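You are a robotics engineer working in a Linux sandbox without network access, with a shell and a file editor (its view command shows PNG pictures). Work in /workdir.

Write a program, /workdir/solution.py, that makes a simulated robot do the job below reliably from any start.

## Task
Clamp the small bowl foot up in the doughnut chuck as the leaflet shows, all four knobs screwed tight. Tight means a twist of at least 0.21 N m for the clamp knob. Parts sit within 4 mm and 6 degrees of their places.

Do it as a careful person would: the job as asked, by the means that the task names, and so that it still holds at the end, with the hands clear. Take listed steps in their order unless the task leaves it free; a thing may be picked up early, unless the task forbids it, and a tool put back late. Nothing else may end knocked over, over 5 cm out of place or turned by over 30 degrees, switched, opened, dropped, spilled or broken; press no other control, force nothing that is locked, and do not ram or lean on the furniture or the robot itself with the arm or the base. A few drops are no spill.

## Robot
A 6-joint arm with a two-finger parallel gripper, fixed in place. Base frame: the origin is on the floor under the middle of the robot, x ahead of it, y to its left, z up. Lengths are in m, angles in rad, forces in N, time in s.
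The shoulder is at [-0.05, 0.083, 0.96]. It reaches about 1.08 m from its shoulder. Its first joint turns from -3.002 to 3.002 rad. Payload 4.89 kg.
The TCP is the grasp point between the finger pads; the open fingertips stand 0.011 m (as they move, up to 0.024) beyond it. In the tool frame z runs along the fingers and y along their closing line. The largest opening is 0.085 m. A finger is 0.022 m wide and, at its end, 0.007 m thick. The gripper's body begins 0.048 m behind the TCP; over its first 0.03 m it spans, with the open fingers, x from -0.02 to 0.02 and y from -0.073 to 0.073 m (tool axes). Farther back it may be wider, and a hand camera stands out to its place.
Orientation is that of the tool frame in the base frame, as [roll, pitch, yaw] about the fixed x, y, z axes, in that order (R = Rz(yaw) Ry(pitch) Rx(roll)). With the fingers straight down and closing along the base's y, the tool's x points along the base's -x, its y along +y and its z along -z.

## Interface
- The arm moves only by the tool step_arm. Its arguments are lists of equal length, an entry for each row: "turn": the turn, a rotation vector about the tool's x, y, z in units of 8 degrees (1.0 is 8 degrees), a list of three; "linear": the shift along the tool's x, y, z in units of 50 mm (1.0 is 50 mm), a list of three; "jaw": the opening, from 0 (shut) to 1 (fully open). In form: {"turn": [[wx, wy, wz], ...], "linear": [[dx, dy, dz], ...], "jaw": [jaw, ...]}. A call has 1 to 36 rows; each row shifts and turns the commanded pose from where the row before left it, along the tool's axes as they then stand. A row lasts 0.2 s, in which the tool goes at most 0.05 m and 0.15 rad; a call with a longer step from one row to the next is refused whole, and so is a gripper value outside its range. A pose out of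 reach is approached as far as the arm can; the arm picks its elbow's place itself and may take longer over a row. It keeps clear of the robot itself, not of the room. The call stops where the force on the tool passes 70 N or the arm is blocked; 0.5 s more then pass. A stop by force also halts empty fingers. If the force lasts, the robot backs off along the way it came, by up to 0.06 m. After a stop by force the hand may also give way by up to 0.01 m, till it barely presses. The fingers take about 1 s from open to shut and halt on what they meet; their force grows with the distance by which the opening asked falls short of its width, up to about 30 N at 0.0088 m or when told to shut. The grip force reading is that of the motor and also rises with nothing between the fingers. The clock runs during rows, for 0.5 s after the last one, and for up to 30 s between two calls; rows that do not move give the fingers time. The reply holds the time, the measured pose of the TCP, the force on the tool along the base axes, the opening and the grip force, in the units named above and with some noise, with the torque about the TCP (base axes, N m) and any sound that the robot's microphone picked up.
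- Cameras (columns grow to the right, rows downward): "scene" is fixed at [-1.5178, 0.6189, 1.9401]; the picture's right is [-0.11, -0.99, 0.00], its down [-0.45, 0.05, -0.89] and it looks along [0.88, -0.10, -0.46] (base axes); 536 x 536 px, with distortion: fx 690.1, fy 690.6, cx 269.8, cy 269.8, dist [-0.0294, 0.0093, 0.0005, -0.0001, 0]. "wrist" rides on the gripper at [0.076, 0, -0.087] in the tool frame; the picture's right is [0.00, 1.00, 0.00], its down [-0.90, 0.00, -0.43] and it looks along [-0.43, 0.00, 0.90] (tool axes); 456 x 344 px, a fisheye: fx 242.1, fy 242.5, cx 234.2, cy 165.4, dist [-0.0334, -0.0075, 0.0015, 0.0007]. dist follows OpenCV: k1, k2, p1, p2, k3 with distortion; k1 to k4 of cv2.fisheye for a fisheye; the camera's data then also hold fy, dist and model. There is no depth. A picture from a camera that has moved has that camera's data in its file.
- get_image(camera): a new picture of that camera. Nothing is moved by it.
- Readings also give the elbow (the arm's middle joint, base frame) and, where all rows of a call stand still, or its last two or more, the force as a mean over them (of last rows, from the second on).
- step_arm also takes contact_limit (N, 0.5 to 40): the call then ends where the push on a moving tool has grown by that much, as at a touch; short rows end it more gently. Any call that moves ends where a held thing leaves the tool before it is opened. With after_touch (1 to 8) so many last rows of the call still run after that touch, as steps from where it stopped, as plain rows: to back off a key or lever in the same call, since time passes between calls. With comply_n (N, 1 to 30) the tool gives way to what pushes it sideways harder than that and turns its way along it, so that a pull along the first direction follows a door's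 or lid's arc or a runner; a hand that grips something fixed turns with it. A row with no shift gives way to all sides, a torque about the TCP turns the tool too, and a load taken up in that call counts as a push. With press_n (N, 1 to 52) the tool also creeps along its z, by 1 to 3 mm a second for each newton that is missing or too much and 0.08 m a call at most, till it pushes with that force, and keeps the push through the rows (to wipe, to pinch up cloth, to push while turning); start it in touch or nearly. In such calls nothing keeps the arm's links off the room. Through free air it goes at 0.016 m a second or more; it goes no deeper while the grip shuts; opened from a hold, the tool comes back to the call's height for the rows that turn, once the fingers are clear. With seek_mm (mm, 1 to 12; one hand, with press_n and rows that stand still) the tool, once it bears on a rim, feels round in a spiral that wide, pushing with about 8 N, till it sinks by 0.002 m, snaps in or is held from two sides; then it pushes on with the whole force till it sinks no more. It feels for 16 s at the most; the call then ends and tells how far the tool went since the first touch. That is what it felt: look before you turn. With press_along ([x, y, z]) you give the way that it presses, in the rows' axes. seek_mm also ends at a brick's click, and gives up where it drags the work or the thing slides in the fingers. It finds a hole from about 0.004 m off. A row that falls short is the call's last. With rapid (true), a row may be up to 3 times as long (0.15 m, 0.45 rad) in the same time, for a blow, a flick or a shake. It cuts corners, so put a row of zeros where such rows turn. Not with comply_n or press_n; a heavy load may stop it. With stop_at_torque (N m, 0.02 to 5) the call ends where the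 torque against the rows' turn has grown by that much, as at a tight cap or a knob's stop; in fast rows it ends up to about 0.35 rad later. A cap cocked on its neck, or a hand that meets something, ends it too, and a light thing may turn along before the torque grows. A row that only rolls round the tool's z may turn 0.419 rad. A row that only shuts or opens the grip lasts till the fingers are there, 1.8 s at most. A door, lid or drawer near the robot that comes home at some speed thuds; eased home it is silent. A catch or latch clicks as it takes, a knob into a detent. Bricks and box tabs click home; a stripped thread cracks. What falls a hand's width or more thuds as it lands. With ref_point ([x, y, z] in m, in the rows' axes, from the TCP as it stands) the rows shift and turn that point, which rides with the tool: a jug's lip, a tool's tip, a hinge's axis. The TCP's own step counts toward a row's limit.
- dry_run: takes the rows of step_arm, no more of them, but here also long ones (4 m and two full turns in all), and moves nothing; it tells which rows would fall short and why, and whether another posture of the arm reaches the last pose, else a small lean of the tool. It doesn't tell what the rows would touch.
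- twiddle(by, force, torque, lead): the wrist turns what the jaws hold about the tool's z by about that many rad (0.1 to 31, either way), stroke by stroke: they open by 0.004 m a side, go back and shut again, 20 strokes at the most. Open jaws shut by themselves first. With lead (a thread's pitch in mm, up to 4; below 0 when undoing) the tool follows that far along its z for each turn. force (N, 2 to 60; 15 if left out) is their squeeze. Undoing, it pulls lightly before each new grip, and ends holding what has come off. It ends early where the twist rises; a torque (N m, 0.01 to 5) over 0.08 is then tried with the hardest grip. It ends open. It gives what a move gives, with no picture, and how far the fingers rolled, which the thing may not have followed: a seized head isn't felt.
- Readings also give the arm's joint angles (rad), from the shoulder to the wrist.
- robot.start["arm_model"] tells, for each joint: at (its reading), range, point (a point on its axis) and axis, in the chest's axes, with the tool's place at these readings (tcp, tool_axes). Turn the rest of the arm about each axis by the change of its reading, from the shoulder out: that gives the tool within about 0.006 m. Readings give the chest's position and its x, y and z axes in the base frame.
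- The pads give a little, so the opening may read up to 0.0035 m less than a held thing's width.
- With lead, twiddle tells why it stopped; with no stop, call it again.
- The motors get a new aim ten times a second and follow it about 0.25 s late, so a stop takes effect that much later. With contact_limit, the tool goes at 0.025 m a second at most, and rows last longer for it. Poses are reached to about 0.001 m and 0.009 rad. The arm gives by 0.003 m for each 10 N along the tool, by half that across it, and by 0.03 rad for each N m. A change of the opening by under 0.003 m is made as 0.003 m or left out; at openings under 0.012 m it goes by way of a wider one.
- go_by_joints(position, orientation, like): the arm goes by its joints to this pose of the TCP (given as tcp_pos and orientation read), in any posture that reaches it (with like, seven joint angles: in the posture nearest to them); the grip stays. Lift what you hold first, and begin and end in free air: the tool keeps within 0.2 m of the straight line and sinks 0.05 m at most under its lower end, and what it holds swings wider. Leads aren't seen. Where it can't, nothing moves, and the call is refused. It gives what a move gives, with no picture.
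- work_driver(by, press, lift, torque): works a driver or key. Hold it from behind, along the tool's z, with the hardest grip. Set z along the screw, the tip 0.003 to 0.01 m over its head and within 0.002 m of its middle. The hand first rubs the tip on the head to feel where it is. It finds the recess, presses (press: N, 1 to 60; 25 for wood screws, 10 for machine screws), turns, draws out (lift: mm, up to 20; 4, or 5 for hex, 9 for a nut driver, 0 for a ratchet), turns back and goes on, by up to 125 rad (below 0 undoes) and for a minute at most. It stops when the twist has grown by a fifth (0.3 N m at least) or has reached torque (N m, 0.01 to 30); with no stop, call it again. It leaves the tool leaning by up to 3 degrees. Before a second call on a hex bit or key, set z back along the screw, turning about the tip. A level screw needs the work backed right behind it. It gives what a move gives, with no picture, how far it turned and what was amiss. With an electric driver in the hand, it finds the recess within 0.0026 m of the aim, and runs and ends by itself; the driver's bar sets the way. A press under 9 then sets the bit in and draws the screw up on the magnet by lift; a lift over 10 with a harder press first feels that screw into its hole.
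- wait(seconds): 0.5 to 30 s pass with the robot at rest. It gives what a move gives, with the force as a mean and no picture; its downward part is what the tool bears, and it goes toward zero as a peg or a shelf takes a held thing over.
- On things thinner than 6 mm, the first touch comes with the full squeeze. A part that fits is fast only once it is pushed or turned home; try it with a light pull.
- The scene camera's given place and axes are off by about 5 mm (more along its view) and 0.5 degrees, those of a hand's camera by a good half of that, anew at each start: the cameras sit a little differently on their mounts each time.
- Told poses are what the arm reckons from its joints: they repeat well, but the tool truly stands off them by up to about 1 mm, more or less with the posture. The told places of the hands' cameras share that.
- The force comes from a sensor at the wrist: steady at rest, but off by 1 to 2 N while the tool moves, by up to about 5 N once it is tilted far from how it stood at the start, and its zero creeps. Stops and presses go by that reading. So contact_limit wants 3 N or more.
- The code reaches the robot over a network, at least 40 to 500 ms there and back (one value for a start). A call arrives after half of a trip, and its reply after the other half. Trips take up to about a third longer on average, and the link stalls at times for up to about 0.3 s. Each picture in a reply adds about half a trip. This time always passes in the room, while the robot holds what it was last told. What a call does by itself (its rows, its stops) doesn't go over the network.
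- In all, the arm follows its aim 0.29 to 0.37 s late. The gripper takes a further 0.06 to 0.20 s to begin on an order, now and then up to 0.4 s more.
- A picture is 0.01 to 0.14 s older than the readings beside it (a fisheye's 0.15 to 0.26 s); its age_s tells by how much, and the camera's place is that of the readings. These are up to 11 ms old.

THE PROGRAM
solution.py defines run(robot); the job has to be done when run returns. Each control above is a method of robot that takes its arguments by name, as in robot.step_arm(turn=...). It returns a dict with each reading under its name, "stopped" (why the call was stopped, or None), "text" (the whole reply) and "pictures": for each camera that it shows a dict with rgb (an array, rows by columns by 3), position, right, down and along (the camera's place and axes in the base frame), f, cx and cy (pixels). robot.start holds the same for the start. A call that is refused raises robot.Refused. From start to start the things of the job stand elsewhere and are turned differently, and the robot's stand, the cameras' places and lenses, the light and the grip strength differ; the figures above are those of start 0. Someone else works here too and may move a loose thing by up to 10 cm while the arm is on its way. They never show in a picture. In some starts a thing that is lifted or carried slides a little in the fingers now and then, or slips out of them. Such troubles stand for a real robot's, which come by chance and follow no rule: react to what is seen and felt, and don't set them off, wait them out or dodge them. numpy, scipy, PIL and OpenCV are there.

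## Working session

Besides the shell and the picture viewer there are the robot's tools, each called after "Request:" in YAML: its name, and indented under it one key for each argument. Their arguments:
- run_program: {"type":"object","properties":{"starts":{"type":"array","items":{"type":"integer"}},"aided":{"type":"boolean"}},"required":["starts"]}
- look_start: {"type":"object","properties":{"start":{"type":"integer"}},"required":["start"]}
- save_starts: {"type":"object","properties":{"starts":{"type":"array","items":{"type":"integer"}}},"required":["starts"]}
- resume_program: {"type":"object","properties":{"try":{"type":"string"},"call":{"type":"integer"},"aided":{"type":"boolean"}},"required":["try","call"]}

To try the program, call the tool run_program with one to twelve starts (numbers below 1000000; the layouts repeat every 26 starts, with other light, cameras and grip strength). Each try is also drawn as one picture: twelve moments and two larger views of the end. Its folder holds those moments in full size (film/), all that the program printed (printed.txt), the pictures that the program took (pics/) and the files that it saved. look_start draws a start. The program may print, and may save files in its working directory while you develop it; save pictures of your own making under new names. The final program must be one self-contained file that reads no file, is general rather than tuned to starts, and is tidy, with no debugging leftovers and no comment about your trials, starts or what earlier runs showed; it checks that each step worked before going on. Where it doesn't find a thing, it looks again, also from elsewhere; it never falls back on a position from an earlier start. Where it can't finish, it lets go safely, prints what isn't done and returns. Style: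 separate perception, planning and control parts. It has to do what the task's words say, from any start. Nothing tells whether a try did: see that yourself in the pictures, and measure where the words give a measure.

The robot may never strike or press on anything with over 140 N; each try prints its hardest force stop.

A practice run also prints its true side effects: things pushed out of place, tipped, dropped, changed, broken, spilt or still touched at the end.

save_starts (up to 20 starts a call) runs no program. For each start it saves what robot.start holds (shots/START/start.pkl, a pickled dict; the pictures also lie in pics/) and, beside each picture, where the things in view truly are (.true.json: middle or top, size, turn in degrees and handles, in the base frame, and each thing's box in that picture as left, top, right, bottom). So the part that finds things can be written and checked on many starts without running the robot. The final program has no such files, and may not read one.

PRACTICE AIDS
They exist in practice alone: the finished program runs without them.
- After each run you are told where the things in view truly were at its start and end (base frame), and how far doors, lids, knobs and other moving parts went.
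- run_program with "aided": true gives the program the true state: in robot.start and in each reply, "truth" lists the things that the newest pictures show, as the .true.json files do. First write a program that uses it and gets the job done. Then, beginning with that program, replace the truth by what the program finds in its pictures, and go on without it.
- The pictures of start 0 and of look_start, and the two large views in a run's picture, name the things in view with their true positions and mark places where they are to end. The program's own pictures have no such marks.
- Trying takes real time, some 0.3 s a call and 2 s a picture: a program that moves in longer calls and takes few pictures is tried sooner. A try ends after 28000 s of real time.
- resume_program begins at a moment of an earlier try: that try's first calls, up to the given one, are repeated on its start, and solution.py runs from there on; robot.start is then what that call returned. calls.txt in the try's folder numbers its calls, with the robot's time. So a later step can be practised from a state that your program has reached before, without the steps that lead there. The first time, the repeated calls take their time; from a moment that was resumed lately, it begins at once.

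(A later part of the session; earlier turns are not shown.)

```bash
cd /workdir && cat src/40_arm*
```

```text
# --------------------------------------------------------------------- control

class Arm:
    """Moves the tool; keeps track of the pose last commanded and of whether the fingers hold something."""

    ROWS = 36

    def __init__(self, robot, kinematics):
        self.robot, self.kinematics = robot, kinematics
        self.mount, self.held_width = np.zeros(6), 0.0
        self._read(robot.start)
        self.aim, self.jaw = self.pose, min(self.gap / OPEN, 1.0)

    def _read(self, reply):
        self.pose = Pose(np.array(reply["tcp_pos"]), Rotation.from_euler("xyz", reply["orientation"]).as_matrix())
        self.gap, self.stopped = reply["finger_gap"], reply["stopped"] or ""

    def _call(self, control, **arguments):
        try:
            reply = control(**arguments)
        except self.robot.Refused as refusal:
            raise Trouble(f"a move was refused ({refusal})") from refusal
        self._read(reply)
        return reply

    def _rows(self, poses, **options):
        turns, shifts, last = [], [], self.aim
        for pose in poses:
            turns.append((turn_vector(last.R.T @ pose.R) / np.radians(8)).tolist())
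            shifts.append((last.to_tool(pose.p) / 0.05).tolist())
            last = pose
        self._call(self.robot.step_arm, turn=turns, linear=shifts, jaw=[self.jaw] * len(poses), **options)
        self.aim = self.pose if self.stopped else last
        if self.held_width and (self.gap < self.held_width / 3 or "left the tool" in self.stopped):
            self.held_width = 0.0
            raise Slipped("the part left the fingers")

    def _follow(self, poses):
        """Through these poses in free air, and at rest in the last."""
        poses = poses + [poses[-1]] * 2
        for first in range(0, len(poses), self.ROWS):
            self._rows(poses[first:first + self.ROWS])
            if self.stopped:
                raise Trouble(f"the arm was {self.stopped}")
        # In free air the tool stands within one motor step of what was commanded.
        shift, twist = self.pose.p - self.aim.p, turn_vector(self.pose.R @ self.aim.R.T)
        self.aim = Pose(self.pose.p - np.clip(shift, -0.0007, 0.0007),
                        turn(twist - np.clip(twist, -0.006, 0.006)) @ self.aim.R)

    def travel(self, *corners, step=0.028):
        for way in (corners, corners[-1:]):
            self._follow(self.kinematics.through([self.aim, *way], step) or [self.aim])
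            if self.pose.near(corners[-1], 0.003, 0.03):
                return
        raise Trouble("the arm fell short of its pose")

    def align(self, pose, point):
        """Goes to a near pose, and trims till this point of the tool frame stands plumb over its place."""
        self.travel(pose, step=0.01)
        for _ in range(3):
            miss = at_height(pose.to_base(point) - self.pose.to_base(point), 0.0)
            if np.linalg.norm(miss) < 0.0006:
                return
            self._follow([self.aim.shifted(0.7 * miss)])

    def feel(self, shift, limit=4.0):
        """Straight along `shift` till the tool touches something; True if it did."""
        start, count = self.aim, int(np.clip(np.ceil(np.linalg.norm(shift) / 0.004), 1, self.ROWS))
        self._rows([start.shifted(shift * (row + 1) / count) for row in range(count)], contact_limit=limit)
        if "row's line" in self.stopped:
            self.aim = start.shifted(unit(shift) * (unit(shift) @ (self.pose.p - start.p)))
        return bool(self.stopped)

    def creep(self, place, limit):
        """Straight to a place where there may be little room; a touch on the way is a trouble."""
        if np.linalg.norm(place - self.aim.p) > 0.0004 and self.feel(place - self.aim.p, limit):
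            raise Trouble("the hand touched something on its way")

    def reach_for(self, place):
        """Like `creep`, but the fingertips may brush what the part stands on at the very end."""
        way = place - self.aim.p
        if self.feel(way, 6):
            if np.linalg.norm(place - self.pose.p) > 0.003:
                raise Trouble("the hand touched something on its way")
            self._follow([self.aim.shifted(-0.001 * unit(way))])

    def seek(self):
        """Presses down lightly and feels round for the hole or peg that the held part should meet."""
        self._rows([self.aim] * 2, press_n=8, seek_mm=4, press_along=(-UP @ self.aim.R).tolist())
        self.aim = self.pose

    def open_to(self, gap):
        self.held_width, self.jaw = 0.0, min(gap / OPEN, 1.0)
        if abs(self.gap - gap) > 0.001:
            self._rows([self.aim] * 3)

    def shut_on(self, width):
        self.jaw = 0.0
        self._rows([self.aim] * 3)
        if not -0.005 < self.gap - width < 0.003:
            raise Trouble(f"the fingers shut to {self.gap * 1000:.0f} mm instead of {width * 1000:.0f} mm")
        self.held_width = self.gap

    def screw(self, angle, torque, lead):
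        """Turns what is between the fingers; returns the angle rolled and whether the torque was reached."""
        reply = self._call(self.robot.twiddle, by=angle, force=15, torque=torque, lead=lead * 1000)
        self.aim, self.held_width, self.jaw = self.pose, 0.0, min(self.gap / OPEN, 1.0)
        if "shut on nothing" in reply["text"]:
            raise Slipped("the knob left the fingers")
        return abs(reply.get("fingers rolled", 0.0)), "rose to the torque" in reply["text"]

    def look(self):
        picture = self.robot.get_image(camera="wrist")["pictures"]["wrist"]
        return View(picture, self.mount, self.pose, self.gap)
```

```bash
cd /workdir && cat src/00_head.py src/30_kin.py src/20_scene.py; cat dev/e16.py; cat dev/common.py
```

```text
"""Clamp the small bowl, foot up, in the doughnut chuck.

The leaflet's order: centring block, rim pad, bowl, cork collar, four stop
sleeves, clamp ring, four clamp knobs.

The file has four parts: perception (pictures to places), planning (places to
poses and paths), control (poses to calls of the robot) and the job itself.
Lengths are in metres, angles in radians, forces in newtons.
"""
from contextlib import suppress
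from dataclasses import dataclass, replace
from functools import cached_property, lru_cache
from itertools import product

import cv2
import numpy as np
from scipy import ndimage
from scipy.optimize import least_squares
from scipy.spatial.distance import cdist
from scipy.spatial.transform import Rotation

UP = np.array([0.0, 0.0, 1.0])
BENCH_Z = 0.74


class Trouble(Exception):
    """A step did not work; the message says what was seen or felt."""


class Slipped(Trouble):
    """The part that was held is no longer in the fingers."""


class Hopeless(Trouble):
    """Trying again would not help."""


# A fit to a picture that shows too little fails inside numpy or OpenCV; that is a trouble like any other.
TROUBLES = (Trouble, ValueError, IndexError, cv2.error)


def unit(vector):
    return vector / np.maximum(np.linalg.norm(vector, axis=-1, keepdims=True), 1e-12)


def wrap(angle, period=2 * np.pi):
    return (angle + period / 2) % period - period / 2


def heading(angle):
    """Level unit vector (or vectors) at this angle from the base's x."""
    return np.stack([np.cos(angle), np.sin(angle), np.zeros_like(angle)], -1)


def bearing(vector):
    return np.arctan2(vector[1], vector[0])


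def at_height(point, z):
    return np.array([point[0], point[1], z])


def apart(a, b):
    """Level distance between two points."""
    return float(np.hypot(a[0] - b[0], a[1] - b[1]))


def angle_between(a, b):
    return float(np.arctan2(np.linalg.norm(np.cross(a, b)), a @ b))


def turn(rotation_vector):
    return Rotation.from_rotvec(rotation_vector).as_matrix()


def turn_vector(matrix):
    return Rotation.from_matrix(matrix).as_rotvec()


@dataclass
class Pose:
    """Place and axes of the tool in the base frame."""
    p: np.ndarray
    R: np.ndarray

    @staticmethod
    def hand(p, yaw, lean=0.0):
        """Fingers down, camera facing `yaw`; `lean` swings the fingertips that way."""
        down = np.diag([-1.0, 1.0, -1.0])
        return Pose(np.array(p, float), turn(UP * yaw) @ down @ turn([0, -lean, 0]))

    @property
    def yaw(self):
        return bearing(self.R[:, 1]) - np.pi / 2

    def shifted(self, shift):
        return Pose(self.p + shift, self.R)

    def nudged(self, twist):
        """Shifted by twist[:3] and turned about its own origin by twist[3:], both in base axes."""
        return Pose(self.p + twist[:3], turn(twist[3:]) @ self.R)

    def near(self, other, distance, angle):
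        return np.linalg.norm(self.p - other.p) < distance and np.trace(self.R.T @ other.R) > 1 + 2 * np.cos(angle)

    def __matmul__(self, other):
        return Pose(self.to_base(other.p), self.R @ other.R)

    def inverse(self):
        return Pose(-self.p @ self.R, self.R.T)

    def to_base(self, points):
        return self.p + np.asarray(points) @ self.R.T

    def to_tool(self, points):
        return (np.asarray(points) - self.p) @ self.R


def standing(place, yaw=0.0):
    """Frame of a thing that stands level."""
    return Pose(np.array(place, float), turn(UP * yaw))


# -------------------------------------------------------------------- planning

class Kinematics:
    """The arm's elbow-up posture for a tool pose, from the arm model that the robot gives."""

    def __init__(self, start):
        model = start["arm_model"]
        points = np.array(model["point"]) + start["chest position"]
        forward, left = heading(np.array([0, np.pi / 2]) + model["at"][0])
        plane = points @ np.array([forward, UP]).T
        self.shoulder = at_height(points[0], points[1, 2])
        self.upper_arm = np.linalg.norm(plane[3] - plane[1])
        self.forearm = np.linalg.norm(plane[4] - plane[3])
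        self.forearm_side, self.wrist_side = (points[[4, 5]] - points[0]) @ left
        hand_axis, wrist_axis = np.array(model["axis"][6]), np.array(model["axis"][5])
        self.wrist_link = abs((points[6] - points[5]) @ wrist_axis)
        self.hand_link = (np.array(model["tcp"]) + start["chest position"] - points[5]) @ hand_axis
        self.elbow_range = (model["range"][3][0] + 0.25, model["range"][3][1] - 0.1)
        self.roll_limit = model["range"][6][1] - 0.06

    def swing(self, pose):
        """Angle of the first joint."""
        out = pose.p - self.hand_link * pose.R[:, 2] - self.shoulder
        return bearing(out) - np.arcsin(min(self.wrist_side / np.hypot(out[0], out[1]), 1.0))

    def balls(self, pose):
        """Centres and radii of balls that cover forearm and wrist; None if out of reach."""
        hand_axis, swing = pose.R[:, 2], self.swing(pose)
        left = heading(swing + np.pi / 2)
        wrist_axis = np.cross(hand_axis, left)
        if np.linalg.norm(wrist_axis) < 0.35:
            return None
        wrist_axis = unit(wrist_axis)
        roll = np.arctan2(pose.R[:, 1] @ wrist_axis, pose.R[:, 1] @ np.cross(wrist_axis, hand_axis))
        outer = pose.p - self.hand_link * hand_axis
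        middle = outer - self.wrist_link * wrist_axis
        inner = middle - (self.wrist_side - self.forearm_side) * left
        root = self.shoulder + self.forearm_side * left
        span = np.linalg.norm(inner - root)
        bend = (span ** 2 - self.upper_arm ** 2 - self.forearm ** 2) / (2 * self.upper_arm * self.forearm)
        if not np.cos(self.elbow_range[1]) < bend < np.cos(self.elbow_range[0]) or abs(roll) > self.roll_limit:
            return None
        along = (span ** 2 + self.upper_arm ** 2 - self.forearm ** 2) / (2 * span)
        line = unit(inner - root)
        elbow = root + along * line + np.sqrt(self.upper_arm ** 2 - along ** 2) * np.cross(line, left)
        # Swung far round, the arm would meet the robot's own mast, and the sooner the higher its elbow stands.
        if not np.interp(elbow[2] - self.shoulder[2], (0.29, 0.37), (-2.1, -1.88)) < swing < 1.8:
            return None
        centres = [elbow, (elbow + inner) / 2, (elbow + 3 * inner) / 4, inner - 0.02 * left, middle, outer,
                   outer + 0.06 * hand_axis]
        return np.array(centres), np.array([0.08, 0.05, 0.05, 0.055, 0.06, 0.06, 0.048])

    def within_reach(self, pose):
        """The pose, drawn toward the shoulder as far as is needed to reach it with ease."""
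        inward = unit(at_height(self.shoulder - pose.p, 0.0))
        for pull in np.arange(0, 0.3, 0.01):
            if self.balls(pose.shifted((pull - 0.02) * inward)):
                return pose.shifted(pull * inward)
        raise Trouble("the arm can't reach where it has to look from")

    def between(self, start, end, step=0.028):
        """Poses from start (left out) straight to end, eased in and out; the hand rolls the way its joint can."""
        swing = self.swing(start)
        first = swing + wrap(start.yaw - swing)
        swing += wrap(self.swing(end) - swing)
        spin = swing + wrap(end.yaw - swing) - first
        tilt = turn_vector((turn(UP * spin) @ start.R).T @ end.R)
        count = int(np.ceil(max(np.linalg.norm(end.p - start.p) / step, (abs(spin) + np.linalg.norm(tilt)) / 0.09, 1)))
        return [Pose(start.p + part * (end.p - start.p), turn(UP * spin * part) @ start.R @ turn(tilt * part))
                for part in (1 - np.cos(np.arange(1, count + 1) / count * np.pi)) / 2]

    def through(self, corners, step=0.028):
        """Poses from the first of these corners (left out) through the others."""
        return [pose for start, end in zip(corners, corners[1:]) if not end.near(start, 0.0002, 0.001)
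                for pose in self.between(start, end, step)]


class Scene:
    """What is known of the bench: the chuck, the parts seated on it, the loose parts, and other clutter.

    `fallen` is the kind of a part that has left the fingers and is not found yet.
    """

    def __init__(self, finder, bench, chuck):
        self.finder, self.bench, self.chuck = finder, bench, chuck
        self.seated, self.loose, self.clutter = [], [], []
        self.grid = Grid(chuck.p, 0.35, 1.0, 0.003, bench.yaw)
        self.cluttered = np.zeros(self.grid.shape, bool)
        self.fallen = None

    def things(self):
        disc = Thing(DISC, self.chuck.shifted(-CHUCK_THICKNESS * UP))
        studs = [Thing(STUD, standing(foot)) for foot in self.chuck.to_base(STUDS)]
        clutter = [Thing(Kind("clutter", None, ((radius, 0), (radius, height))), standing(foot))
                   for foot, radius, height in self.clutter]
        return [disc] + studs + self.seated + self.loose + clutter

    def screens(self):
        discs = [(self.chuck.p, CHUCK_RADIUS), (self.chuck.p - CHUCK_THICKNESS * UP, CHUCK_RADIUS)]
        return discs + [(thing.frame.to_base(height * UP), radius) for thing in self.seated
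                        for radius, height in thing.kind.profile if radius > 0.02 or height == thing.kind.height]

    def free_seats(self, kind):
        seats = self.chuck.to_base(SEATS[kind])
        return [seat for seat in seats
                if all(apart(seat, thing.frame.p) > 0.02 for thing in self.seated if thing.kind is kind)]

    def loose_of(self, kind):
        return [thing for thing in self.loose if thing.kind is kind]

    def missing(self):
        return [kind for kind in PARTS if len(self.loose_of(kind)) < len(self.free_seats(kind))]

    def in_work_area(self, points, margin=0.0):
        """Which points lie over the bench's open top, and not as far along it as the things of other jobs."""
        return (self.bench.room_at(points) > -margin) & (self.bench.frame.to_tool(points)[..., 1] < 0.77)

    def resting_places(self, kind):
        """Points spread over where the top of a part can be: on the bench round the job's things, and on the chuck."""
        points = Grid(self.bench.frame.to_base([0.03, 0.15, 0]), 0.25, 0.6, 0.02, self.bench.yaw).points(BENCH_Z)
        out = np.linalg.norm((points - self.chuck.p)[..., :2], axis=-1)
        tops = (2 * kind.radius, kind.height) if kind is SLEEVE else (min(kind.height, 0.02),)
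        return np.concatenate([points[self.in_work_area(points, -0.005) & (out > 0.07)] + UP * top for top in tops]
                              + [points[out < CHUCK_RADIUS] + UP * (CHUCK_Z + STUD_HEIGHT - BENCH_Z)])

    def update(self, views, near=None):
        """Forgets the loose parts that these views show to be gone, and notes those that stand upright on the bench."""
        middle, reach = (self.bench.frame.to_base([0.03, 0.18, 0]), (0.25, 0.6)) if near is None else (near, (0.2, 0.2))
        self.loose = [thing for thing in self.loose
                      if self.free_seats(thing.kind) and not any(self.finder.is_gone(view, thing) for view in views)]
        for kind in PARTS:
            # A fallen part can pass for an upright one, unless it is as slender as a sleeve.
            if self.free_seats(kind) and (kind is SLEEVE or kind is not self.fallen):
                for match in self.finder.upright(views, kind, middle, reach, self.bench.yaw, self.in_work_area):
                    self.note(match.thing, beyond_doubt=match.hits >= 40 and match.share > 0.7)
        self.thin_clutter(views)

    def examine(self, lead, views):
        """Notes what views from several sides show a lead to be."""
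        def vacant(points):
            others = [thing.middle for thing in self.seated + self.loose if thing.kind is SLEEVE]
            return np.all([np.linalg.norm((points - other)[..., :2], axis=-1) > 0.016 for other in others], 0)

        self.update(views, lead.point)
        if lead.kind not in self.missing():
            return
        matches = [Traces(lead, views, self).part()]
        if lead.kind is SLEEVE:
            seated = [self.finder.fit_level(views, Thing(SLEEVE, standing(seat))) for seat in self.free_seats(SLEEVE)]
            matches += [match for match in seated if match.good]
            for floor in np.arange(BENCH_Z + 0.007, CHUCK_Z + 0.075, 0.007):
                matches += self.finder.upright(views, SLEEVE, lead.point, (0.06, 0.06), 0.0, vacant, floor)
        matches = [match for match in matches if match and match.hits >= 30]
        if matches:
            thing = max(matches, key=lambda match: match.hits).thing
            self.note(Thing(RING, self.finder.ring_holes(views, thing.frame)) if thing.kind is RING else thing)
            self.fallen = None
            self.thin_clutter([])

    def is_on_seat(self, thing):
        """Whether a part sits on a free seat; a knob may yet have to be screwed down."""
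        place, highest = thing.frame.p, 0.003 + THREAD * (thing.kind is KNOB)
        return thing.tilt < 0.08 and any(apart(seat, place) < 0.0035 and -0.003 < place[2] - seat[2] < highest
                                         for seat in self.free_seats(thing.kind))

    def note(self, thing, beyond_doubt=False):
        """Corrects the place of a known part or adds a new one; one more than are needed must be beyond doubt."""
        same = [known for known in self.loose_of(thing.kind) if known.overlaps(thing)]
        if same:
            if same[0].stands_on_bench or not thing.stands_on_bench:
                same[0].frame = thing.frame
        elif beyond_doubt or thing.kind in self.missing():
            (self.seated if self.is_on_seat(thing) else self.loose).append(thing)

    def forget(self, kind, place):
        """Has the loose parts of a kind looked for anew, and with them all others close to a place."""
        if not all(thing.stands_on_bench for thing in self.loose_of(kind)):
            self.fallen = kind
        self.loose = [thing for thing in self.loose if thing.kind is not kind
                      and apart(thing.middle, place) > kind.radius + thing.kind.radius + 0.03]

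    def note_clutter(self, views):
        """Marks the cells of the bench on which something other than the job's things stands."""
        points = self.grid.points(BENCH_Z)
        for view in views:
            known = np.any([view.cover(thing) for thing in self.things()], 0).astype(np.float32)
            hidden = look_up(cv2.dilate(known, np.ones((11, 11))), view.project(points)) > 0
            self.cluttered |= view.sample(points)[1] & ~hidden & (np.linalg.norm(points - view.place, axis=-1) < 0.6)
        nearest_card = min((foot for foot, _, _ in self.bench.cards), default=1.0)
        self.cluttered &= self.bench.frame.to_tool(points)[..., 0] < nearest_card - 0.012
        self.cluttered &= self.bench.room_at(points) > 0.012
        self.thin_clutter(views)

    def thin_clutter(self, views):
        """Clears the cells that look bare or lie by a known thing; each patch that is left gets a cylinder round it."""
        points = self.grid.points(BENCH_Z)
        for view in views if self.cluttered.any() else ():
            self.cluttered &= ~plain_bench(view, self.finder.bench, self.grid)
        known = [(self.chuck.p, CHUCK_RADIUS + 0.02)] + [(thing.middle, thing.kind.radius) for thing in self.loose]
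        for middle, radius in known:
            self.cluttered &= np.linalg.norm((points - middle)[..., :2], axis=-1) > radius + 0.018
        labels, count = ndimage.label(ndimage.binary_opening(self.cluttered))
        self.clutter = []
        for label in range(1, count + 1):
            middle, radius = cv2.minEnclosingCircle(points[labels == label][:, :2].astype(np.float32))
            if 0.006 < radius < 0.09:
                self.clutter.append((at_height(middle, BENCH_Z), radius + 0.004, min(5 * radius, 0.16)))
exec(open('/workdir/dev/replay.py').read().split("if __name__")[0])
run=sys.argv[1]; kind={'k':KNOB,'s':SLEEVE}[sys.argv[2]]; late=int(sys.argv[3])
S,V,P=cached(run); B=S.bench; S.loose=[]
if late:
    for k in PARTS[:PARTS.index(kind)]: S.seated+=[Thing(k,standing(s)) for s in S.free_seats(k)]
print(run,kind.name,late,B.cards[0])
for x in np.arange(0.12,-0.001,-0.02):
    row=''
    for y in np.arange(0.2,-0.201,-0.02):
        t=Thing(kind,standing(B.frame.to_base([x,y,0]))); r=np.hypot(x,y)
        if r<0.096+kind.radius-0.012*(kind is KNOB) or B.room_at(t.middle)<kind.radius: row+=' '; continue
        S.loose=[t]; Pl=Planner(KIN,S); c='#'
        for ch,l in zip('.+!',LEAST_ROOMS):
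            Pl.least=l
            if Pl.plan_seating(t) or Pl.plan_shift(t): c=ch; break
        row+=c
    print('%.2f'%x,row,flush=True)
import sys,glob,pickle,json,time
sys.path.insert(0,'/workdir/dev')
import build
import os
exec(compile(open(os.environ['SRC']).read() if 'SRC' in os.environ else build.source(),'src','exec'),globals())
np.set_printoptions(precision=4,suppress=True,linewidth=200)
RUNS=sorted(glob.glob('/workdir/runs/00[89]_*')+glob.glob('/workdir/runs/010_*'),key=lambda r:int(r.split('start')[-1])%26)
def load(r):
    d=pickle.load(open(r+'/shots.pkl','rb')); m=np.zeros(6)
    d['views']=[View(s['pic'],m,Pose(s['p'],s['R']),s['gap']) for s in d['shots']]; d['mount']=m
    d['V']={}
    for s,v in zip(d['shots'],d['views']): d['V'].setdefault(s['tag'],v); v.tag=s['tag']
    d['start']=int(r.split('start')[-1]); return d
def save(name,im,sc=1):
    im=np.clip(im,0,255).astype(np.uint8)
    if sc!=1: im=cv2.resize(im,None,fx=sc,fy=sc,interpolation=cv2.INTER_CUBIC)
    cv2.imwrite('/workdir/view/'+name+'.png',im[...,::-1] if im.ndim==3 else im)
def tile(L,n):
    L=list(L)
    while len(L)%n:L.append(np.zeros_like(L[0]))
    return np.vstack([np.hstack(L[i:i+n]) for i in range(0,len(L),n)])
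def loadc(r):
    d=load(r); c=pickle.load(open('/workdir/dev/calib.pkl','rb'))[r]; d['mount'][:]=c[:6]; d['frame']=standing(c[6:9],c[9]); d['bench']=bench_tint(d['V']['first']); return d
def truth_of(d,n): return [np.array(t['centre']) for t in d['truth'] if n in t['name'].split() and ('stop' in t['name'] or n!='sleeve') and ('clamp' in t['name'] or n not in('knob','ring'))]
def crop(v,P,h=40,sc=5):
    c=v.project(P); M=np.array([[-sc,0,sc*(c[0]+h)],[0,-sc,sc*(c[1]+h)]],float)
    return cv2.warpAffine(v.rgb,M,(int(2*h*sc),int(2*h*sc)),flags=cv2.INTER_CUBIC)
NAMES={BLOCK:'block',PAD:'pad',BOWL:'bowl',COLLAR:'collar',SLEEVE:'sleeve',RING:'ring',KNOB:'knob'}
KIN=Kinematics(pickle.load(open('/workdir/shots/0/start.pkl','rb')))
def scene_of(d,truth=True):
    b=d['bench']; V=[d['V'][k] for k in ('s0','s1','s2','s3','s4')]
    S=Scene(PartFinder(b),measure_bench(V+[d['V']['first']],b,d['frame'].p,d['yaw']),d['frame'])
    for v in V: v.screens=S.screens()
    S.update(V)
    for k in PARTS:
        for t in truth_of(d,NAMES[k]):
            if all(apart(t,q.middle)>.01 for q in S.loose_of(k)): S.loose.append(Thing(k,standing(at_height(t,.74))))
    S.note_clutter(V); return S
def loadrun(r):
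    d=pickle.load(open(glob.glob('/workdir/runs/'+r+'*')[0]+'/shots.pkl','rb')); c=d['scene']; B=c['bench']
    th=lambda t:t and Thing(PARTS[t[0]],Pose(t[1],t[2]))
    d['finder']=PartFinder(c['green'])
    def scene(i):
        s=d['shots'][i]; S=Scene(d['finder'],Bench(Pose(B[0],B[1]),*B[2:]),Pose(*c['chuck'])); S.clutter=c['clutter']
        S.seated=[th(t) for t in s['seated'] or []]; S.loose=[th(t) for t in s['loose'] or []]; return S
    def view(i):
        s=d['shots'][i]; pic=dict(s['pic']); pic['rgb']=cv2.imdecode(pic['rgb'],1)
        v=View(pic,d['mount'],Pose(s['p'],s['R']),s['gap']); v.screens=scene(i).screens(); v.tag=s['tag']; v.load=th(s['load']); v.truth=s['truth']; return v
    d['view']=view; d['sc']=scene; return d
def overlay(v,P,found,h=60,sc=4,frame=None):
    im=np.ascontiguousarray(np.clip(crop(v,P,h,sc)*1.3,0,255).astype(np.uint8)); c=v.project(P)
    for e in found:
        for q in e.spots: cv2.circle(im,tuple(int(x) for x in sc*(c+h-q)),1,(0,255,0),-1)
        if frame is not None and len(e.points):
            for q in v.project(frame.to_base(e.points)): cv2.circle(im,tuple(int(x) for x in sc*(c+h-q)),1,(255,255,0),-1)
    return im
```

```bash
cd /workdir && cat dev/hook.py dev/drop.py dev/plan.py dev/lg.sh dev/c8.py; ls dev view | head -150
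```

```text
import pickle, sys, time
np.set_printoptions(precision=4, suppress=True, linewidth=250)
_run, _LOG, _SHOTS, _S = run, [], [], {}
_WORD = {BLOCK: 'block', PAD: 'pad', BOWL: 'bowl', COLLAR: 'collar', SLEEVE: 'stop sleeve', RING: 'clamp ring', KNOB: 'clamp knob'}
def _log(*a): _LOG.append('%3d %6.1f ' % (_S['n'], _S['t']) + ' '.join(str(x) for x in a))
def _pk(t): return (PARTS.index(t.kind), t.frame.p, t.frame.R)
class _R:
    def __init__(s, r): s.r, s.start, s.Refused = r, r.start, r.Refused
    def __getattr__(s, name):
        def f(**k):
            rep = getattr(s.r, name)(**k); _S['n'] += 1; _S['t'] = rep.get('time_s', _S['t']); _S['rep'] = rep
            if name != 'get_image':
                o = {a: b for a, b in k.items() if a not in ('turn', 'linear', 'jaw', 'press_along')}
                _log('  ', name[:4], len(k.get('jaw', [])), o or '', np.array(rep['tcp_pos']), 'gap %.4f' % rep['finger_gap'], 'F', np.round(rep['ft_force'], 1), (rep['stopped'] or '')[8:75],
                     ('M %s ' % rep['moment'] + ' '.join(rep['text'].split('elbow')[-1][28:260].split())) if name == 'twiddle' or 'seek_mm' in k else '', rep.get('sound', ''), rep.get('sounds', ''))
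            return rep
        return f
def _truth(kind, p):
    T = [t for t in _S.get('truth') or [] if _WORD[kind] in t['name']]
    if not T: return ''
    t = min(T, key=lambda t: np.linalg.norm(p - t['centre']))
    return 'fit-true %s tilt %s yaw %s' % (np.round((p - t['centre']) * 1000, 1), t['tilt'], t['yaw'])
def _wrap(cls, name, after=None, before=None):
    f = getattr(cls, name)
    def g(s, *a, **k):
        if before: before(s, *a)
        r = f(s, *a, **k)
        if after: after(s, r, *a)
        return r
    setattr(cls, name, g)
def _shot(s, v):
    rep = _S['rep']; _S['truth'] = rep.get('truth'); pic = dict(rep['pictures']['wrist']); pic['rgb'] = cv2.imencode('.png', pic['rgb'])[1]
    fr = sys._getframe(2); tag = [f.f_code.co_name for f in (fr, fr.f_back, fr.f_back.f_back) if f.f_code.co_name not in ('look', 'look_from')][0]
    j = _S['job']
    _SHOTS.append(dict(n=_S['n'], tag=tag, pic=pic, p=s.pose.p, R=s.pose.R, gap=s.gap, truth=rep.get('truth'), load=j.load and _pk(j.load),
                       seated=j.scene and [_pk(t) for t in j.scene.seated], loose=j.scene and [_pk(t) for t in j.scene.loose]))
    _log('LOOK', len(_SHOTS) - 1, tag)
_wrap(Arm, 'look', _shot)
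def _m(m): return 'hits %d share %.2f tilt %.1f yaw %.1f %s' % (m.hits, m.share, np.degrees(m.thing.tilt), np.degrees(bearing(m.thing.frame.R[:, 0])), _truth(m.thing.kind, m.thing.middle))
_wrap(PartFinder, 'fit_held', lambda s, m, v, load, sl: _log('HELD', load.kind.name, 'moved', np.round((v.tool.to_tool(m.thing.middle) - load.middle) * 1000, 1), _m(m)))
_wrap(PartFinder, 'fit_free', lambda s, m, v, t: _log('SEATED', t.kind.name, 'off', np.round((m.thing.middle - t.middle) * 1000, 1), _m(m)))
_wrap(Job, 'take', before=lambda s, p: _log('TAKE', p.thing.kind.name, np.round(s.scene.bench.frame.to_tool(p.thing.middle), 3), 'tilt %.0f lean %.0f yaw %.0f seats %s cost %.4f' % (np.degrees(p.thing.tilt), np.degrees(p.lean), np.degrees(wrap(p.grip.yaw - s.scene.bench.yaw)), p.seats_it, p.cost)))
_wrap(Planner, 'adjusted', lambda s, r, p: _log('ADJ', r and np.round((r.grip.p - p.grip.p) * 1000, 1), _truth(p.thing.kind, p.thing.middle)))
_wrap(Job, 'lower', lambda s, r, g, e: _log('LOWER', r, '%.1f mm' % (1000 * s.height_over(g))))
_wrap(Job, 'survey', lambda s, r: _log('SURVEY', s.scene.chuck.p, s.arm.mount, 'missing', [k.name for k in s.scene.missing()]))
_wrap(Scene, 'examine', before=lambda s, l, v: _log('LEAD', l.kind.name, np.round(s.bench.frame.to_tool(l.point), 3), len(v)))
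_wrap(Traces, 'part', lambda s, m: _log('TRACES', m and _m(m), m and np.round(s.scene.bench.frame.to_tool(m.thing.middle), 3), m and 'fill %.2f' % s.fill(m.thing.middle, m.thing.frame.R[:, 2])))
_wrap(Job, 'press_collar', lambda s, r, seat: _log('PRESS', r, '%.1f' % (1000 * (s.arm.pose.p[2] - 0.035 - seat[2] - 0.008 - finger_reach(0.056)))))
_print = print
def print(*a):
    _log('PRINT', *a); _print('[%d]' % _S['n'], *a)
def run(robot):
    _S.update(n=0, t=0); init = Job.__init__
    def init2(s, r): init(s, r); _S['job'] = s
    Job.__init__ = init2; t0 = time.process_time()
    try: _run(_R(robot))
    finally:
        j = _S['job']; sc = j.scene
        _print('calls', _S['n'], 'pics', len(_SHOTS), 'cpu %.0f' % (time.process_time() - t0))
        open('log.txt', 'w').write('\n'.join(_LOG) + '\n')
        pickle.dump(dict(shots=_SHOTS, mount=j.arm.mount, model={k: robot.start[k] for k in ('arm_model', 'chest position')},
                         scene=sc and dict(green=sc.finder.bench, chuck=(sc.chuck.p, sc.chuck.R), bench=(sc.bench.frame.p, sc.bench.frame.R, sc.bench.low, sc.bench.high, sc.bench.cards), clutter=sc.clutter)), open('shots.pkl', 'wb'))
_travel0 = Arm.travel
def _travel(s, *c, **k):
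    try: return _travel0(s, *c, **k)
    except Trouble as t:
        if 'fell short' in str(t):
            _log('SHORT', s.pose.p - c[-1].p, turn_vector(c[-1].R.T @ s.pose.R), 'want', c[-1].p, c[-1].R.ravel(), ' '.join(_S['rep']['text'].split()))
            if _S.get('halt'): raise Hopeless('halt')
        raise
Arm.travel = _travel

_INJ = dict(at=None, arm=False, done={})
_PLAN = dict(p=1.0, kinds=PARTS, lo=0.0, hi=1.0, times=1, until=None)
def _inject_rows(s, poses, **o):
    if _INJ['at'] is not None and s.held_width and not o:
        last = s.aim
        for k, p in enumerate(poses):
            _INJ['at'] -= np.linalg.norm(p.p - last.p); last = p
            if _INJ['at'] < 0:
                poses = poses[:k + 4]; turns, shifts, last = [], [], s.aim
                for pose in poses:
                    turns.append((turn_vector(last.R.T @ pose.R) / np.radians(8)).tolist()); shifts.append((last.to_tool(pose.p) / 0.05).tolist()); last = pose
                jaws = [0.0] * k + [min((s.held_width + 0.015) / 0.085, 1)] * (len(poses) - k)
                s._read(s.robot.step_arm(turn=turns, linear=shifts, jaw=jaws)); s.aim = s.pose
                s.jaw = jaws[-1]; s.held_width = 0; _INJ['at'] = None; _rows0(s, [s.aim] * 4)
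                j = _S['job']; _log('INJECTED', j.load.kind.name, np.round(j.scene.bench.frame.to_tool(s.pose.to_base(j.load.middle)), 3)); raise Slipped('injected slip of ' + j.load.kind.name)
    return _rows0(s, poses, **o)
_rows0 = Arm._rows; Arm._rows = _inject_rows
def _arm_drop(s, goals):
    k = s.load.kind
    if 'rng' not in _INJ: _INJ['rng'] = np.random.default_rng(int(s.start['pictures']['scene']['rgb'].sum()))
    if k in _PLAN['kinds'] and goals[0].p[2] > 0.79 and _INJ['done'].get(k, 0) < _PLAN['times'] * len(SEATS[k]) and _INJ['rng'].random() < _PLAN['p']:
        _INJ['done'][k] = _INJ['done'].get(k, 0) + 1; _INJ['arm'] = True
def _routed(s, way, *a):
    if _INJ['arm']:
        _INJ['arm'] = False
        _INJ['at'] = _INJ['rng'].uniform(_PLAN['lo'], _PLAN['hi']) * np.linalg.norm(np.diff([p.p for p in way], axis=0), axis=1).sum()
_wrap(Job, 'bring', before=_arm_drop); _wrap(Space, 'route', _routed)
def _until(s, kind):
    if kind is _PLAN['until']: raise Hopeless('END OF TEST')
_wrap(Job, 'seat_all', before=_until)
_PLAN.update(kinds=(SLEEVE,RING), p=0.5, lo=0.0, hi=0.97, until=KNOB)
#!/bin/bash
# lg.sh RUN from to  : log lines by call number
awk -v a=$2 -v b=$3 '$1>=a && $1<=b' runs/$1*/log.txt | cut -c1-${4:-150}
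exec(open('/workdir/dev/replay.py').read().split("if __name__")[0])
exec(open('/workdir/dev/p1.py').read().split("if __name__")[0].split('\n',1)[1])
import os
runs=sorted((os.path.basename(r)[:-4] for r in glob.glob('/workdir/dev/sv/*.pkl')),key=lambda r:int(r.split('start')[1])%26); runs=list({int(r.split('start')[1])%26:r for r in runs}.values())[int(sys.argv[1])::2]
for run in runs:
    S,V,P=cached(run); S.note_clutter(V[1:]); lay=int(run.split('start')[1])%26; t0=time.time()
    for t in mk(lay).loose:
        if all(apart(t.middle,q.middle)>0.012 for q in S.loose_of(t.kind)): S.loose.append(t)
    S.thin_clutter([])
    try: log=simulate(S)
    except Trouble as e: log=['TROUBLE',str(e)]
    print('%02d'%lay,run,'%.0fs'%(time.time()-t0),' '.join(log),flush=True)
dev:
build.py
c1.py
c2.py
c3.py
c4.py
c5.py
c6.py
c7.py
c8.py
c9.py
calib.pkl
collect.py
common.py
d1.py
d2.py
d3.py
drop.py
e1.py
e10.py
e11.py
e12.py
e13.py
e14.py
e15.py
e16.py
e2.py
e3.py
e4.py
e5.py
e6.py
e7.py
e8.py
e9.py
f1.py
final_candidate_1.py
final_candidate_2.py
geom.py
hook.py
lg.sh
lib0.py
m2.py
m3.py
mont.py
p1.py
p2.py
p3.py
p4.py
plan.py
probe.py
replay.py
scenes.pkl
src_v1
src_v2
src_v3
src_v4
src_v5
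src_v6
src_v7
sub.py
sv
t1.py
t10.py
t11.py
t12.py
t13.py
t2.py
t20.py
t21.py
t22.py
t23.py
t24.py
t25.py
t26.py
t27.py
t28.py
t29.py
t3.py
t30.py
t31.py
t32.py
t4.py
t5.py
t6.py
t7.py
t8.py
t9.py
x0.py
x1.py
x2.py
x3.py

view:
a.png
b.png
c.png
c1.png
c3.png
c5.png
d.png
d3.png
e1.png
e10.png
e10_0.png
e10_1.png
e11.png
e12.png
e13.png
e4.png
f1.png
far.png
mid.png
scenes.png
wrists.png
```

```bash
cd /workdir && sed -n '/^def finger_reach/,/^class /p' src/10_camera.py | head -70; dev/lg.sh 040_start7801 20 75 170; cat runs/040_start7801*/printed.txt | tail -40
```

```text
def finger_reach(gap):
    """How far the fingertips stand beyond the TCP; they swing on parallel links."""
    return np.sqrt(0.0572 ** 2 - (gap / 2 - 0.0049) ** 2) - 0.0318


def hand_boxes(gap):
    """The gripper as boxes (low corner, high corner) in the tool frame."""
    tip, half = finger_reach(gap), gap / 2
    boxes = [((-0.020, -0.045, -0.098), (0.020, 0.045, -0.050))]
    for x, y0, y1, z0, z1 in ((0.011, half, half + 0.009, tip - 0.005, tip),
                              (0.011, half, half + 0.014, tip - 0.039, tip - 0.005),
                              (0.014, half - 0.002, half + 0.031, -0.050, tip - 0.039),
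                              (0.020, max(half - 0.012, 0.009), half + 0.012, -0.050, tip - 0.050),
                              (0.011, 0.045, max(0.066, half + 0.031), -0.085, -0.042)):
        boxes += [((-x, y0, z0), (x, y1, z1)), ((-x, -y1, z0), (x, -y0, z1))]
    return np.array(boxes)


def tint(rgb):
    """Log red/green, log blue/green and log green: a colour cast only shifts these."""
    logs = np.log(np.maximum(rgb, 0) + 4.0)
    return np.stack([logs[..., 0] - logs[..., 1], logs[..., 2] - logs[..., 1], logs[..., 1]], -1)


def in_sight(points, eye, screens):
    """Which points are not hidden from the eye by any of these level discs (middle, radius)."""
    to_eye, clear = eye - points, np.ones(points.shape[:-1], bool)
    for middle, radius in screens:
        rise = middle[2] - points[..., 2]
        crossing = points[..., :2] + to_eye[..., :2] * (rise / to_eye[..., 2])[..., None]
        clear &= (rise < 0.002) | (np.sum((crossing - middle[:2]) ** 2, -1) > (radius + 0.002) ** 2)
    return clear


def look_up(image, spots):
    """An image's values between its pixels; 0 outside it."""
    flat = spots.reshape(-1, 2).astype(np.float32)
    values = cv2.remap(image, np.resize(flat, (len(flat) // 1024 + 1, 1024, 2)), None, cv2.INTER_LINEAR)
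    return values.reshape(-1, *image.shape[2:])[:len(flat)].reshape(*spots.shape[:-1], *image.shape[2:])


class View:
 20   50.6    step 3  [0.5734 0.3335 0.8386] gap 0.0439 F [-0.1 -0.2  0.5]    
 21   50.6 LOOK 9 take
 21   50.6 ADJ [ 0.3 -0.7  0. ] 
 22   52.6    step 3  [0.5734 0.3335 0.8386] gap 0.0439 F [-0.2 -0.1  0.3]    
 23   56.8    step 18 {'contact_limit': 6} [0.5741 0.3336 0.7684] gap 0.0439 F [ 0.1 -0.3  0.9]    
 24   58.7    step 3  [0.5732 0.3338 0.7686] gap 0.0000 F [ 0.3 -0.4  0.3]    
 25   60.6    step 3  [0.5732 0.3338 0.7686] gap 0.0436 F [ 0.1 -0.5  0.4]    
 26   62.8    step 8  [0.5742 0.3332 0.8382] gap 0.0436 F [ 0.1 -0.2 -0.4]    
 26   62.8 PRINT Trying again: the fingers shut to 0 mm instead of 32 mm.
 27   70.4    step 34  [0.5849 0.3393 0.9479] gap 0.0436 F [0.6 0.4 0.1]    
 28   72.2    step 3  [0.5849 0.3393 0.9479] gap 0.0851 F [0.2 0.7 0.5]    
 29   72.2 LOOK 10 search
 30   81.3    step 36  [0.6098 0.2585 0.9478] gap 0.0851 F [0.4 1.  0.7]    
 31   83.3    step 7  [0.611  0.2572 0.9171] gap 0.0851 F [0.6 0.2 1. ]    
 32   83.3 LOOK 11 search
 32   83.3 TAKE clamp knob [-0.072 -0.022  0.009] tilt 0 lean 54 yaw 15 seats False cost 0.0396
 33   95.0    step 19  [0.5855 0.3172 0.8082] gap 0.0851 F [0.6 1.3 2.5]    
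 34   97.1    step 3  [0.5855 0.3172 0.8082] gap 0.0439 F [0.7 1.4 2.5]    
 35   97.1 LOOK 12 take
 35   97.1 ADJ [0. 0. 0.] 
 36   98.9    step 3  [0.5855 0.3172 0.8082] gap 0.0439 F [0.7 1.3 2.4]    
 37  101.9    step 18 {'contact_limit': 6} [0.6006 0.3435 0.7857] gap 0.0439 F [-0.2 -0.4  2.2] in row 12: the force on the tool changed by as much as was asked; t   
 38  103.8    step 6  [0.5852 0.317  0.8081] gap 0.0439 F [0.9 2.  1.6]    
 38  103.8 PRINT Trying again: the hand touched something on its way.
 39  108.9    step 22  [0.5679 0.3441 1.0389] gap 0.0439 F [0.3 0.1 0.6]    
 40  110.8    step 3  [0.5685 0.3449 1.0386] gap 0.0851 F [0.1 0.1 0.5]    
 41  110.8 LOOK 13 search
 42  116.2    step 18  [0.6145 0.3151 0.8529] gap 0.0851 F [0.8 0.4 0.5]    
 43  116.2 LOOK 14 search
 44  120.0    step 15  [0.5983 0.3491 0.8621] gap 0.0851 F [ 0.1 -0.1  0.5]    
 45  120.0 LOOK 15 search
 45  120.0 LEAD clamp knob [-0.085 -0.028  0.01 ] 3
 45  120.0 TRACES hits 38 share 0.83 tilt 0.0 yaw 27.4  [-0.073 -0.023  0.009] fill 0.31
 45  120.0 TAKE clamp knob [-0.073 -0.023  0.009] tilt 0 lean 54 yaw -168 seats False cost 0.0506
 46  139.6    step 36  [0.5823 0.3265 0.9024] gap 0.0851 F [1.5 1.5 1.1]    
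 47  143.6    step 17  [0.582  0.3188 0.8078] gap 0.0851 F [0.9 1.3 2.6]    
 48  145.5    step 3  [0.5819 0.3188 0.808 ] gap 0.0436 F [0.7 1.3 2.3]    
 49  145.5 LOOK 16 take
 49  145.5 ADJ [0. 0. 0.] 
 50  147.4    step 3  [0.5819 0.3188 0.808 ] gap 0.0436 F [0.4 1.3 2.2]    
 51  150.3    step 18 {'contact_limit': 6} [0.5974 0.3439 0.7866] gap 0.0436 F [0.3 1.  2.3] in row 12: the force on the tool changed by as much as was asked; t   
 52  152.2    step 6  [0.582  0.319  0.8081] gap 0.0436 F [0.9 1.9 1.6]    
 52  152.2 PRINT Trying again: the hand touched something on its way.
 53  160.1    step 36  [0.5732 0.3346 1.0387] gap 0.0436 F [ 0.  -0.5  0.1]    
 54  165.2    step 22  [0.5681 0.3444 1.0384] gap 0.0436 F [0.3 0.4 0.4]    
 55  167.0    step 3  [0.5681 0.3444 1.0383] gap 0.0848 F [0.  0.5 0.6]    
 56  167.0 LOOK 17 search
 57  172.5    step 18  [0.6127 0.3152 0.8522] gap 0.0848 F [0.4 0.1 0.9]    
 58  172.5 LOOK 18 search
 59  176.4    step 15  [0.5964 0.3485 0.8625] gap 0.0848 F [ 0.5 -0.6  0. ]    
 60  176.4 LOOK 19 search
 60  176.4 LEAD clamp knob [-0.086 -0.026  0.01 ] 3
 60  176.4 TRACES hits 46 share 0.52 tilt 90.0 yaw 162.2  [-0.073 -0.024  0.015] fill 0.17
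 60  176.4 TAKE clamp knob [-0.073 -0.024  0.015] tilt 90 lean 45 yaw 27 seats False cost 0.0510
 61  196.8    step 18  [0.6008 0.3136 0.8187] gap 0.0848 F [1.3 1.5 1.9]    
 62  198.6    step 3  [0.6008 0.3137 0.8187] gap 0.0439 F [1.1 1.5 2.2]    
 63  198.6 LOOK 20 take
 63  198.6 ADJ [0. 0. 0.] 
 64  200.4    step 3  [0.6008 0.3136 0.8187] gap 0.0439 F [1.3 1.6 2. ]    
 65  203.4    step 18 {'contact_limit': 6} [0.6097 0.3377 0.7926] gap 0.0439 F [ 0.  -0.2  3.2] in row 12: the force on the tool changed by as much as was asked; t   
 66  205.2    step 6  [0.6014 0.3135 0.8185] gap 0.0439 F [1.  1.6 1.5]    
 66  205.2 PRINT Trying again: the hand touched something on its way.
 67  210.2    step 21  [0.5684 0.3446 1.0388] gap 0.0439 F [0.3 0.7 0.4]    
 68  212.0    step 3  [0.5684 0.3446 1.0388] gap 0.0851 F [0.4 0.8 0.6]    
 69  212.0 LOOK 21 search
 70  217.4    step 18  [0.6135 0.3155 0.8528] gap 0.0851 F [0.9 0.5 0.8]    
 71  217.4 LOOK 22 search
 72  221.2    step 15  [0.5974 0.3494 0.862 ] gap 0.0851 F [-0.2 -0.1  0.3]    
 73  221.2 LOOK 23 search
 73  221.2 LEAD clamp knob [-0.085 -0.027  0.01 ] 3
 73  221.2 TRACES hits 41 share 0.85 tilt 0.0 yaw 7.2  [-0.072 -0.023  0.009] fill 0.33
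 73  221.2 TAKE clamp knob [-0.072 -0.023  0.009] tilt 0 lean 54 yaw -173 seats False cost 0.0727
 74  238.7    step 36  [0.5798 0.3261 0.9024] gap 0.0851 F [1.2 1.8 1.2]    
 75  242.7    step 17  [0.5771 0.3221 0.8075] gap 0.0851 F [0.8 1.3 3. ]    
[26] Trying again: the fingers shut to 0 mm instead of 32 mm.
[38] Trying again: the hand touched something on its way.
[52] Trying again: the hand touched something on its way.
[66] Trying again: the hand touched something on its way.
[80] Trying again: the hand touched something on its way.
[94] Trying again: the hand touched something on its way.
[108] Trying again: the hand touched something on its way.
[123] Trying again: the hand touched something on its way.
[137] Trying again: the hand touched something on its way.
[150] Trying again: the hand touched something on its way.
[163] Trying again: the hand touched something on its way.
[177] Stopped: the hand touched something on its way. Not done: centring block, rim pad, bowl, cork collar, stop sleeve, clamp ring, clamp knob.
calls 179 pics 53 cpu 143
```

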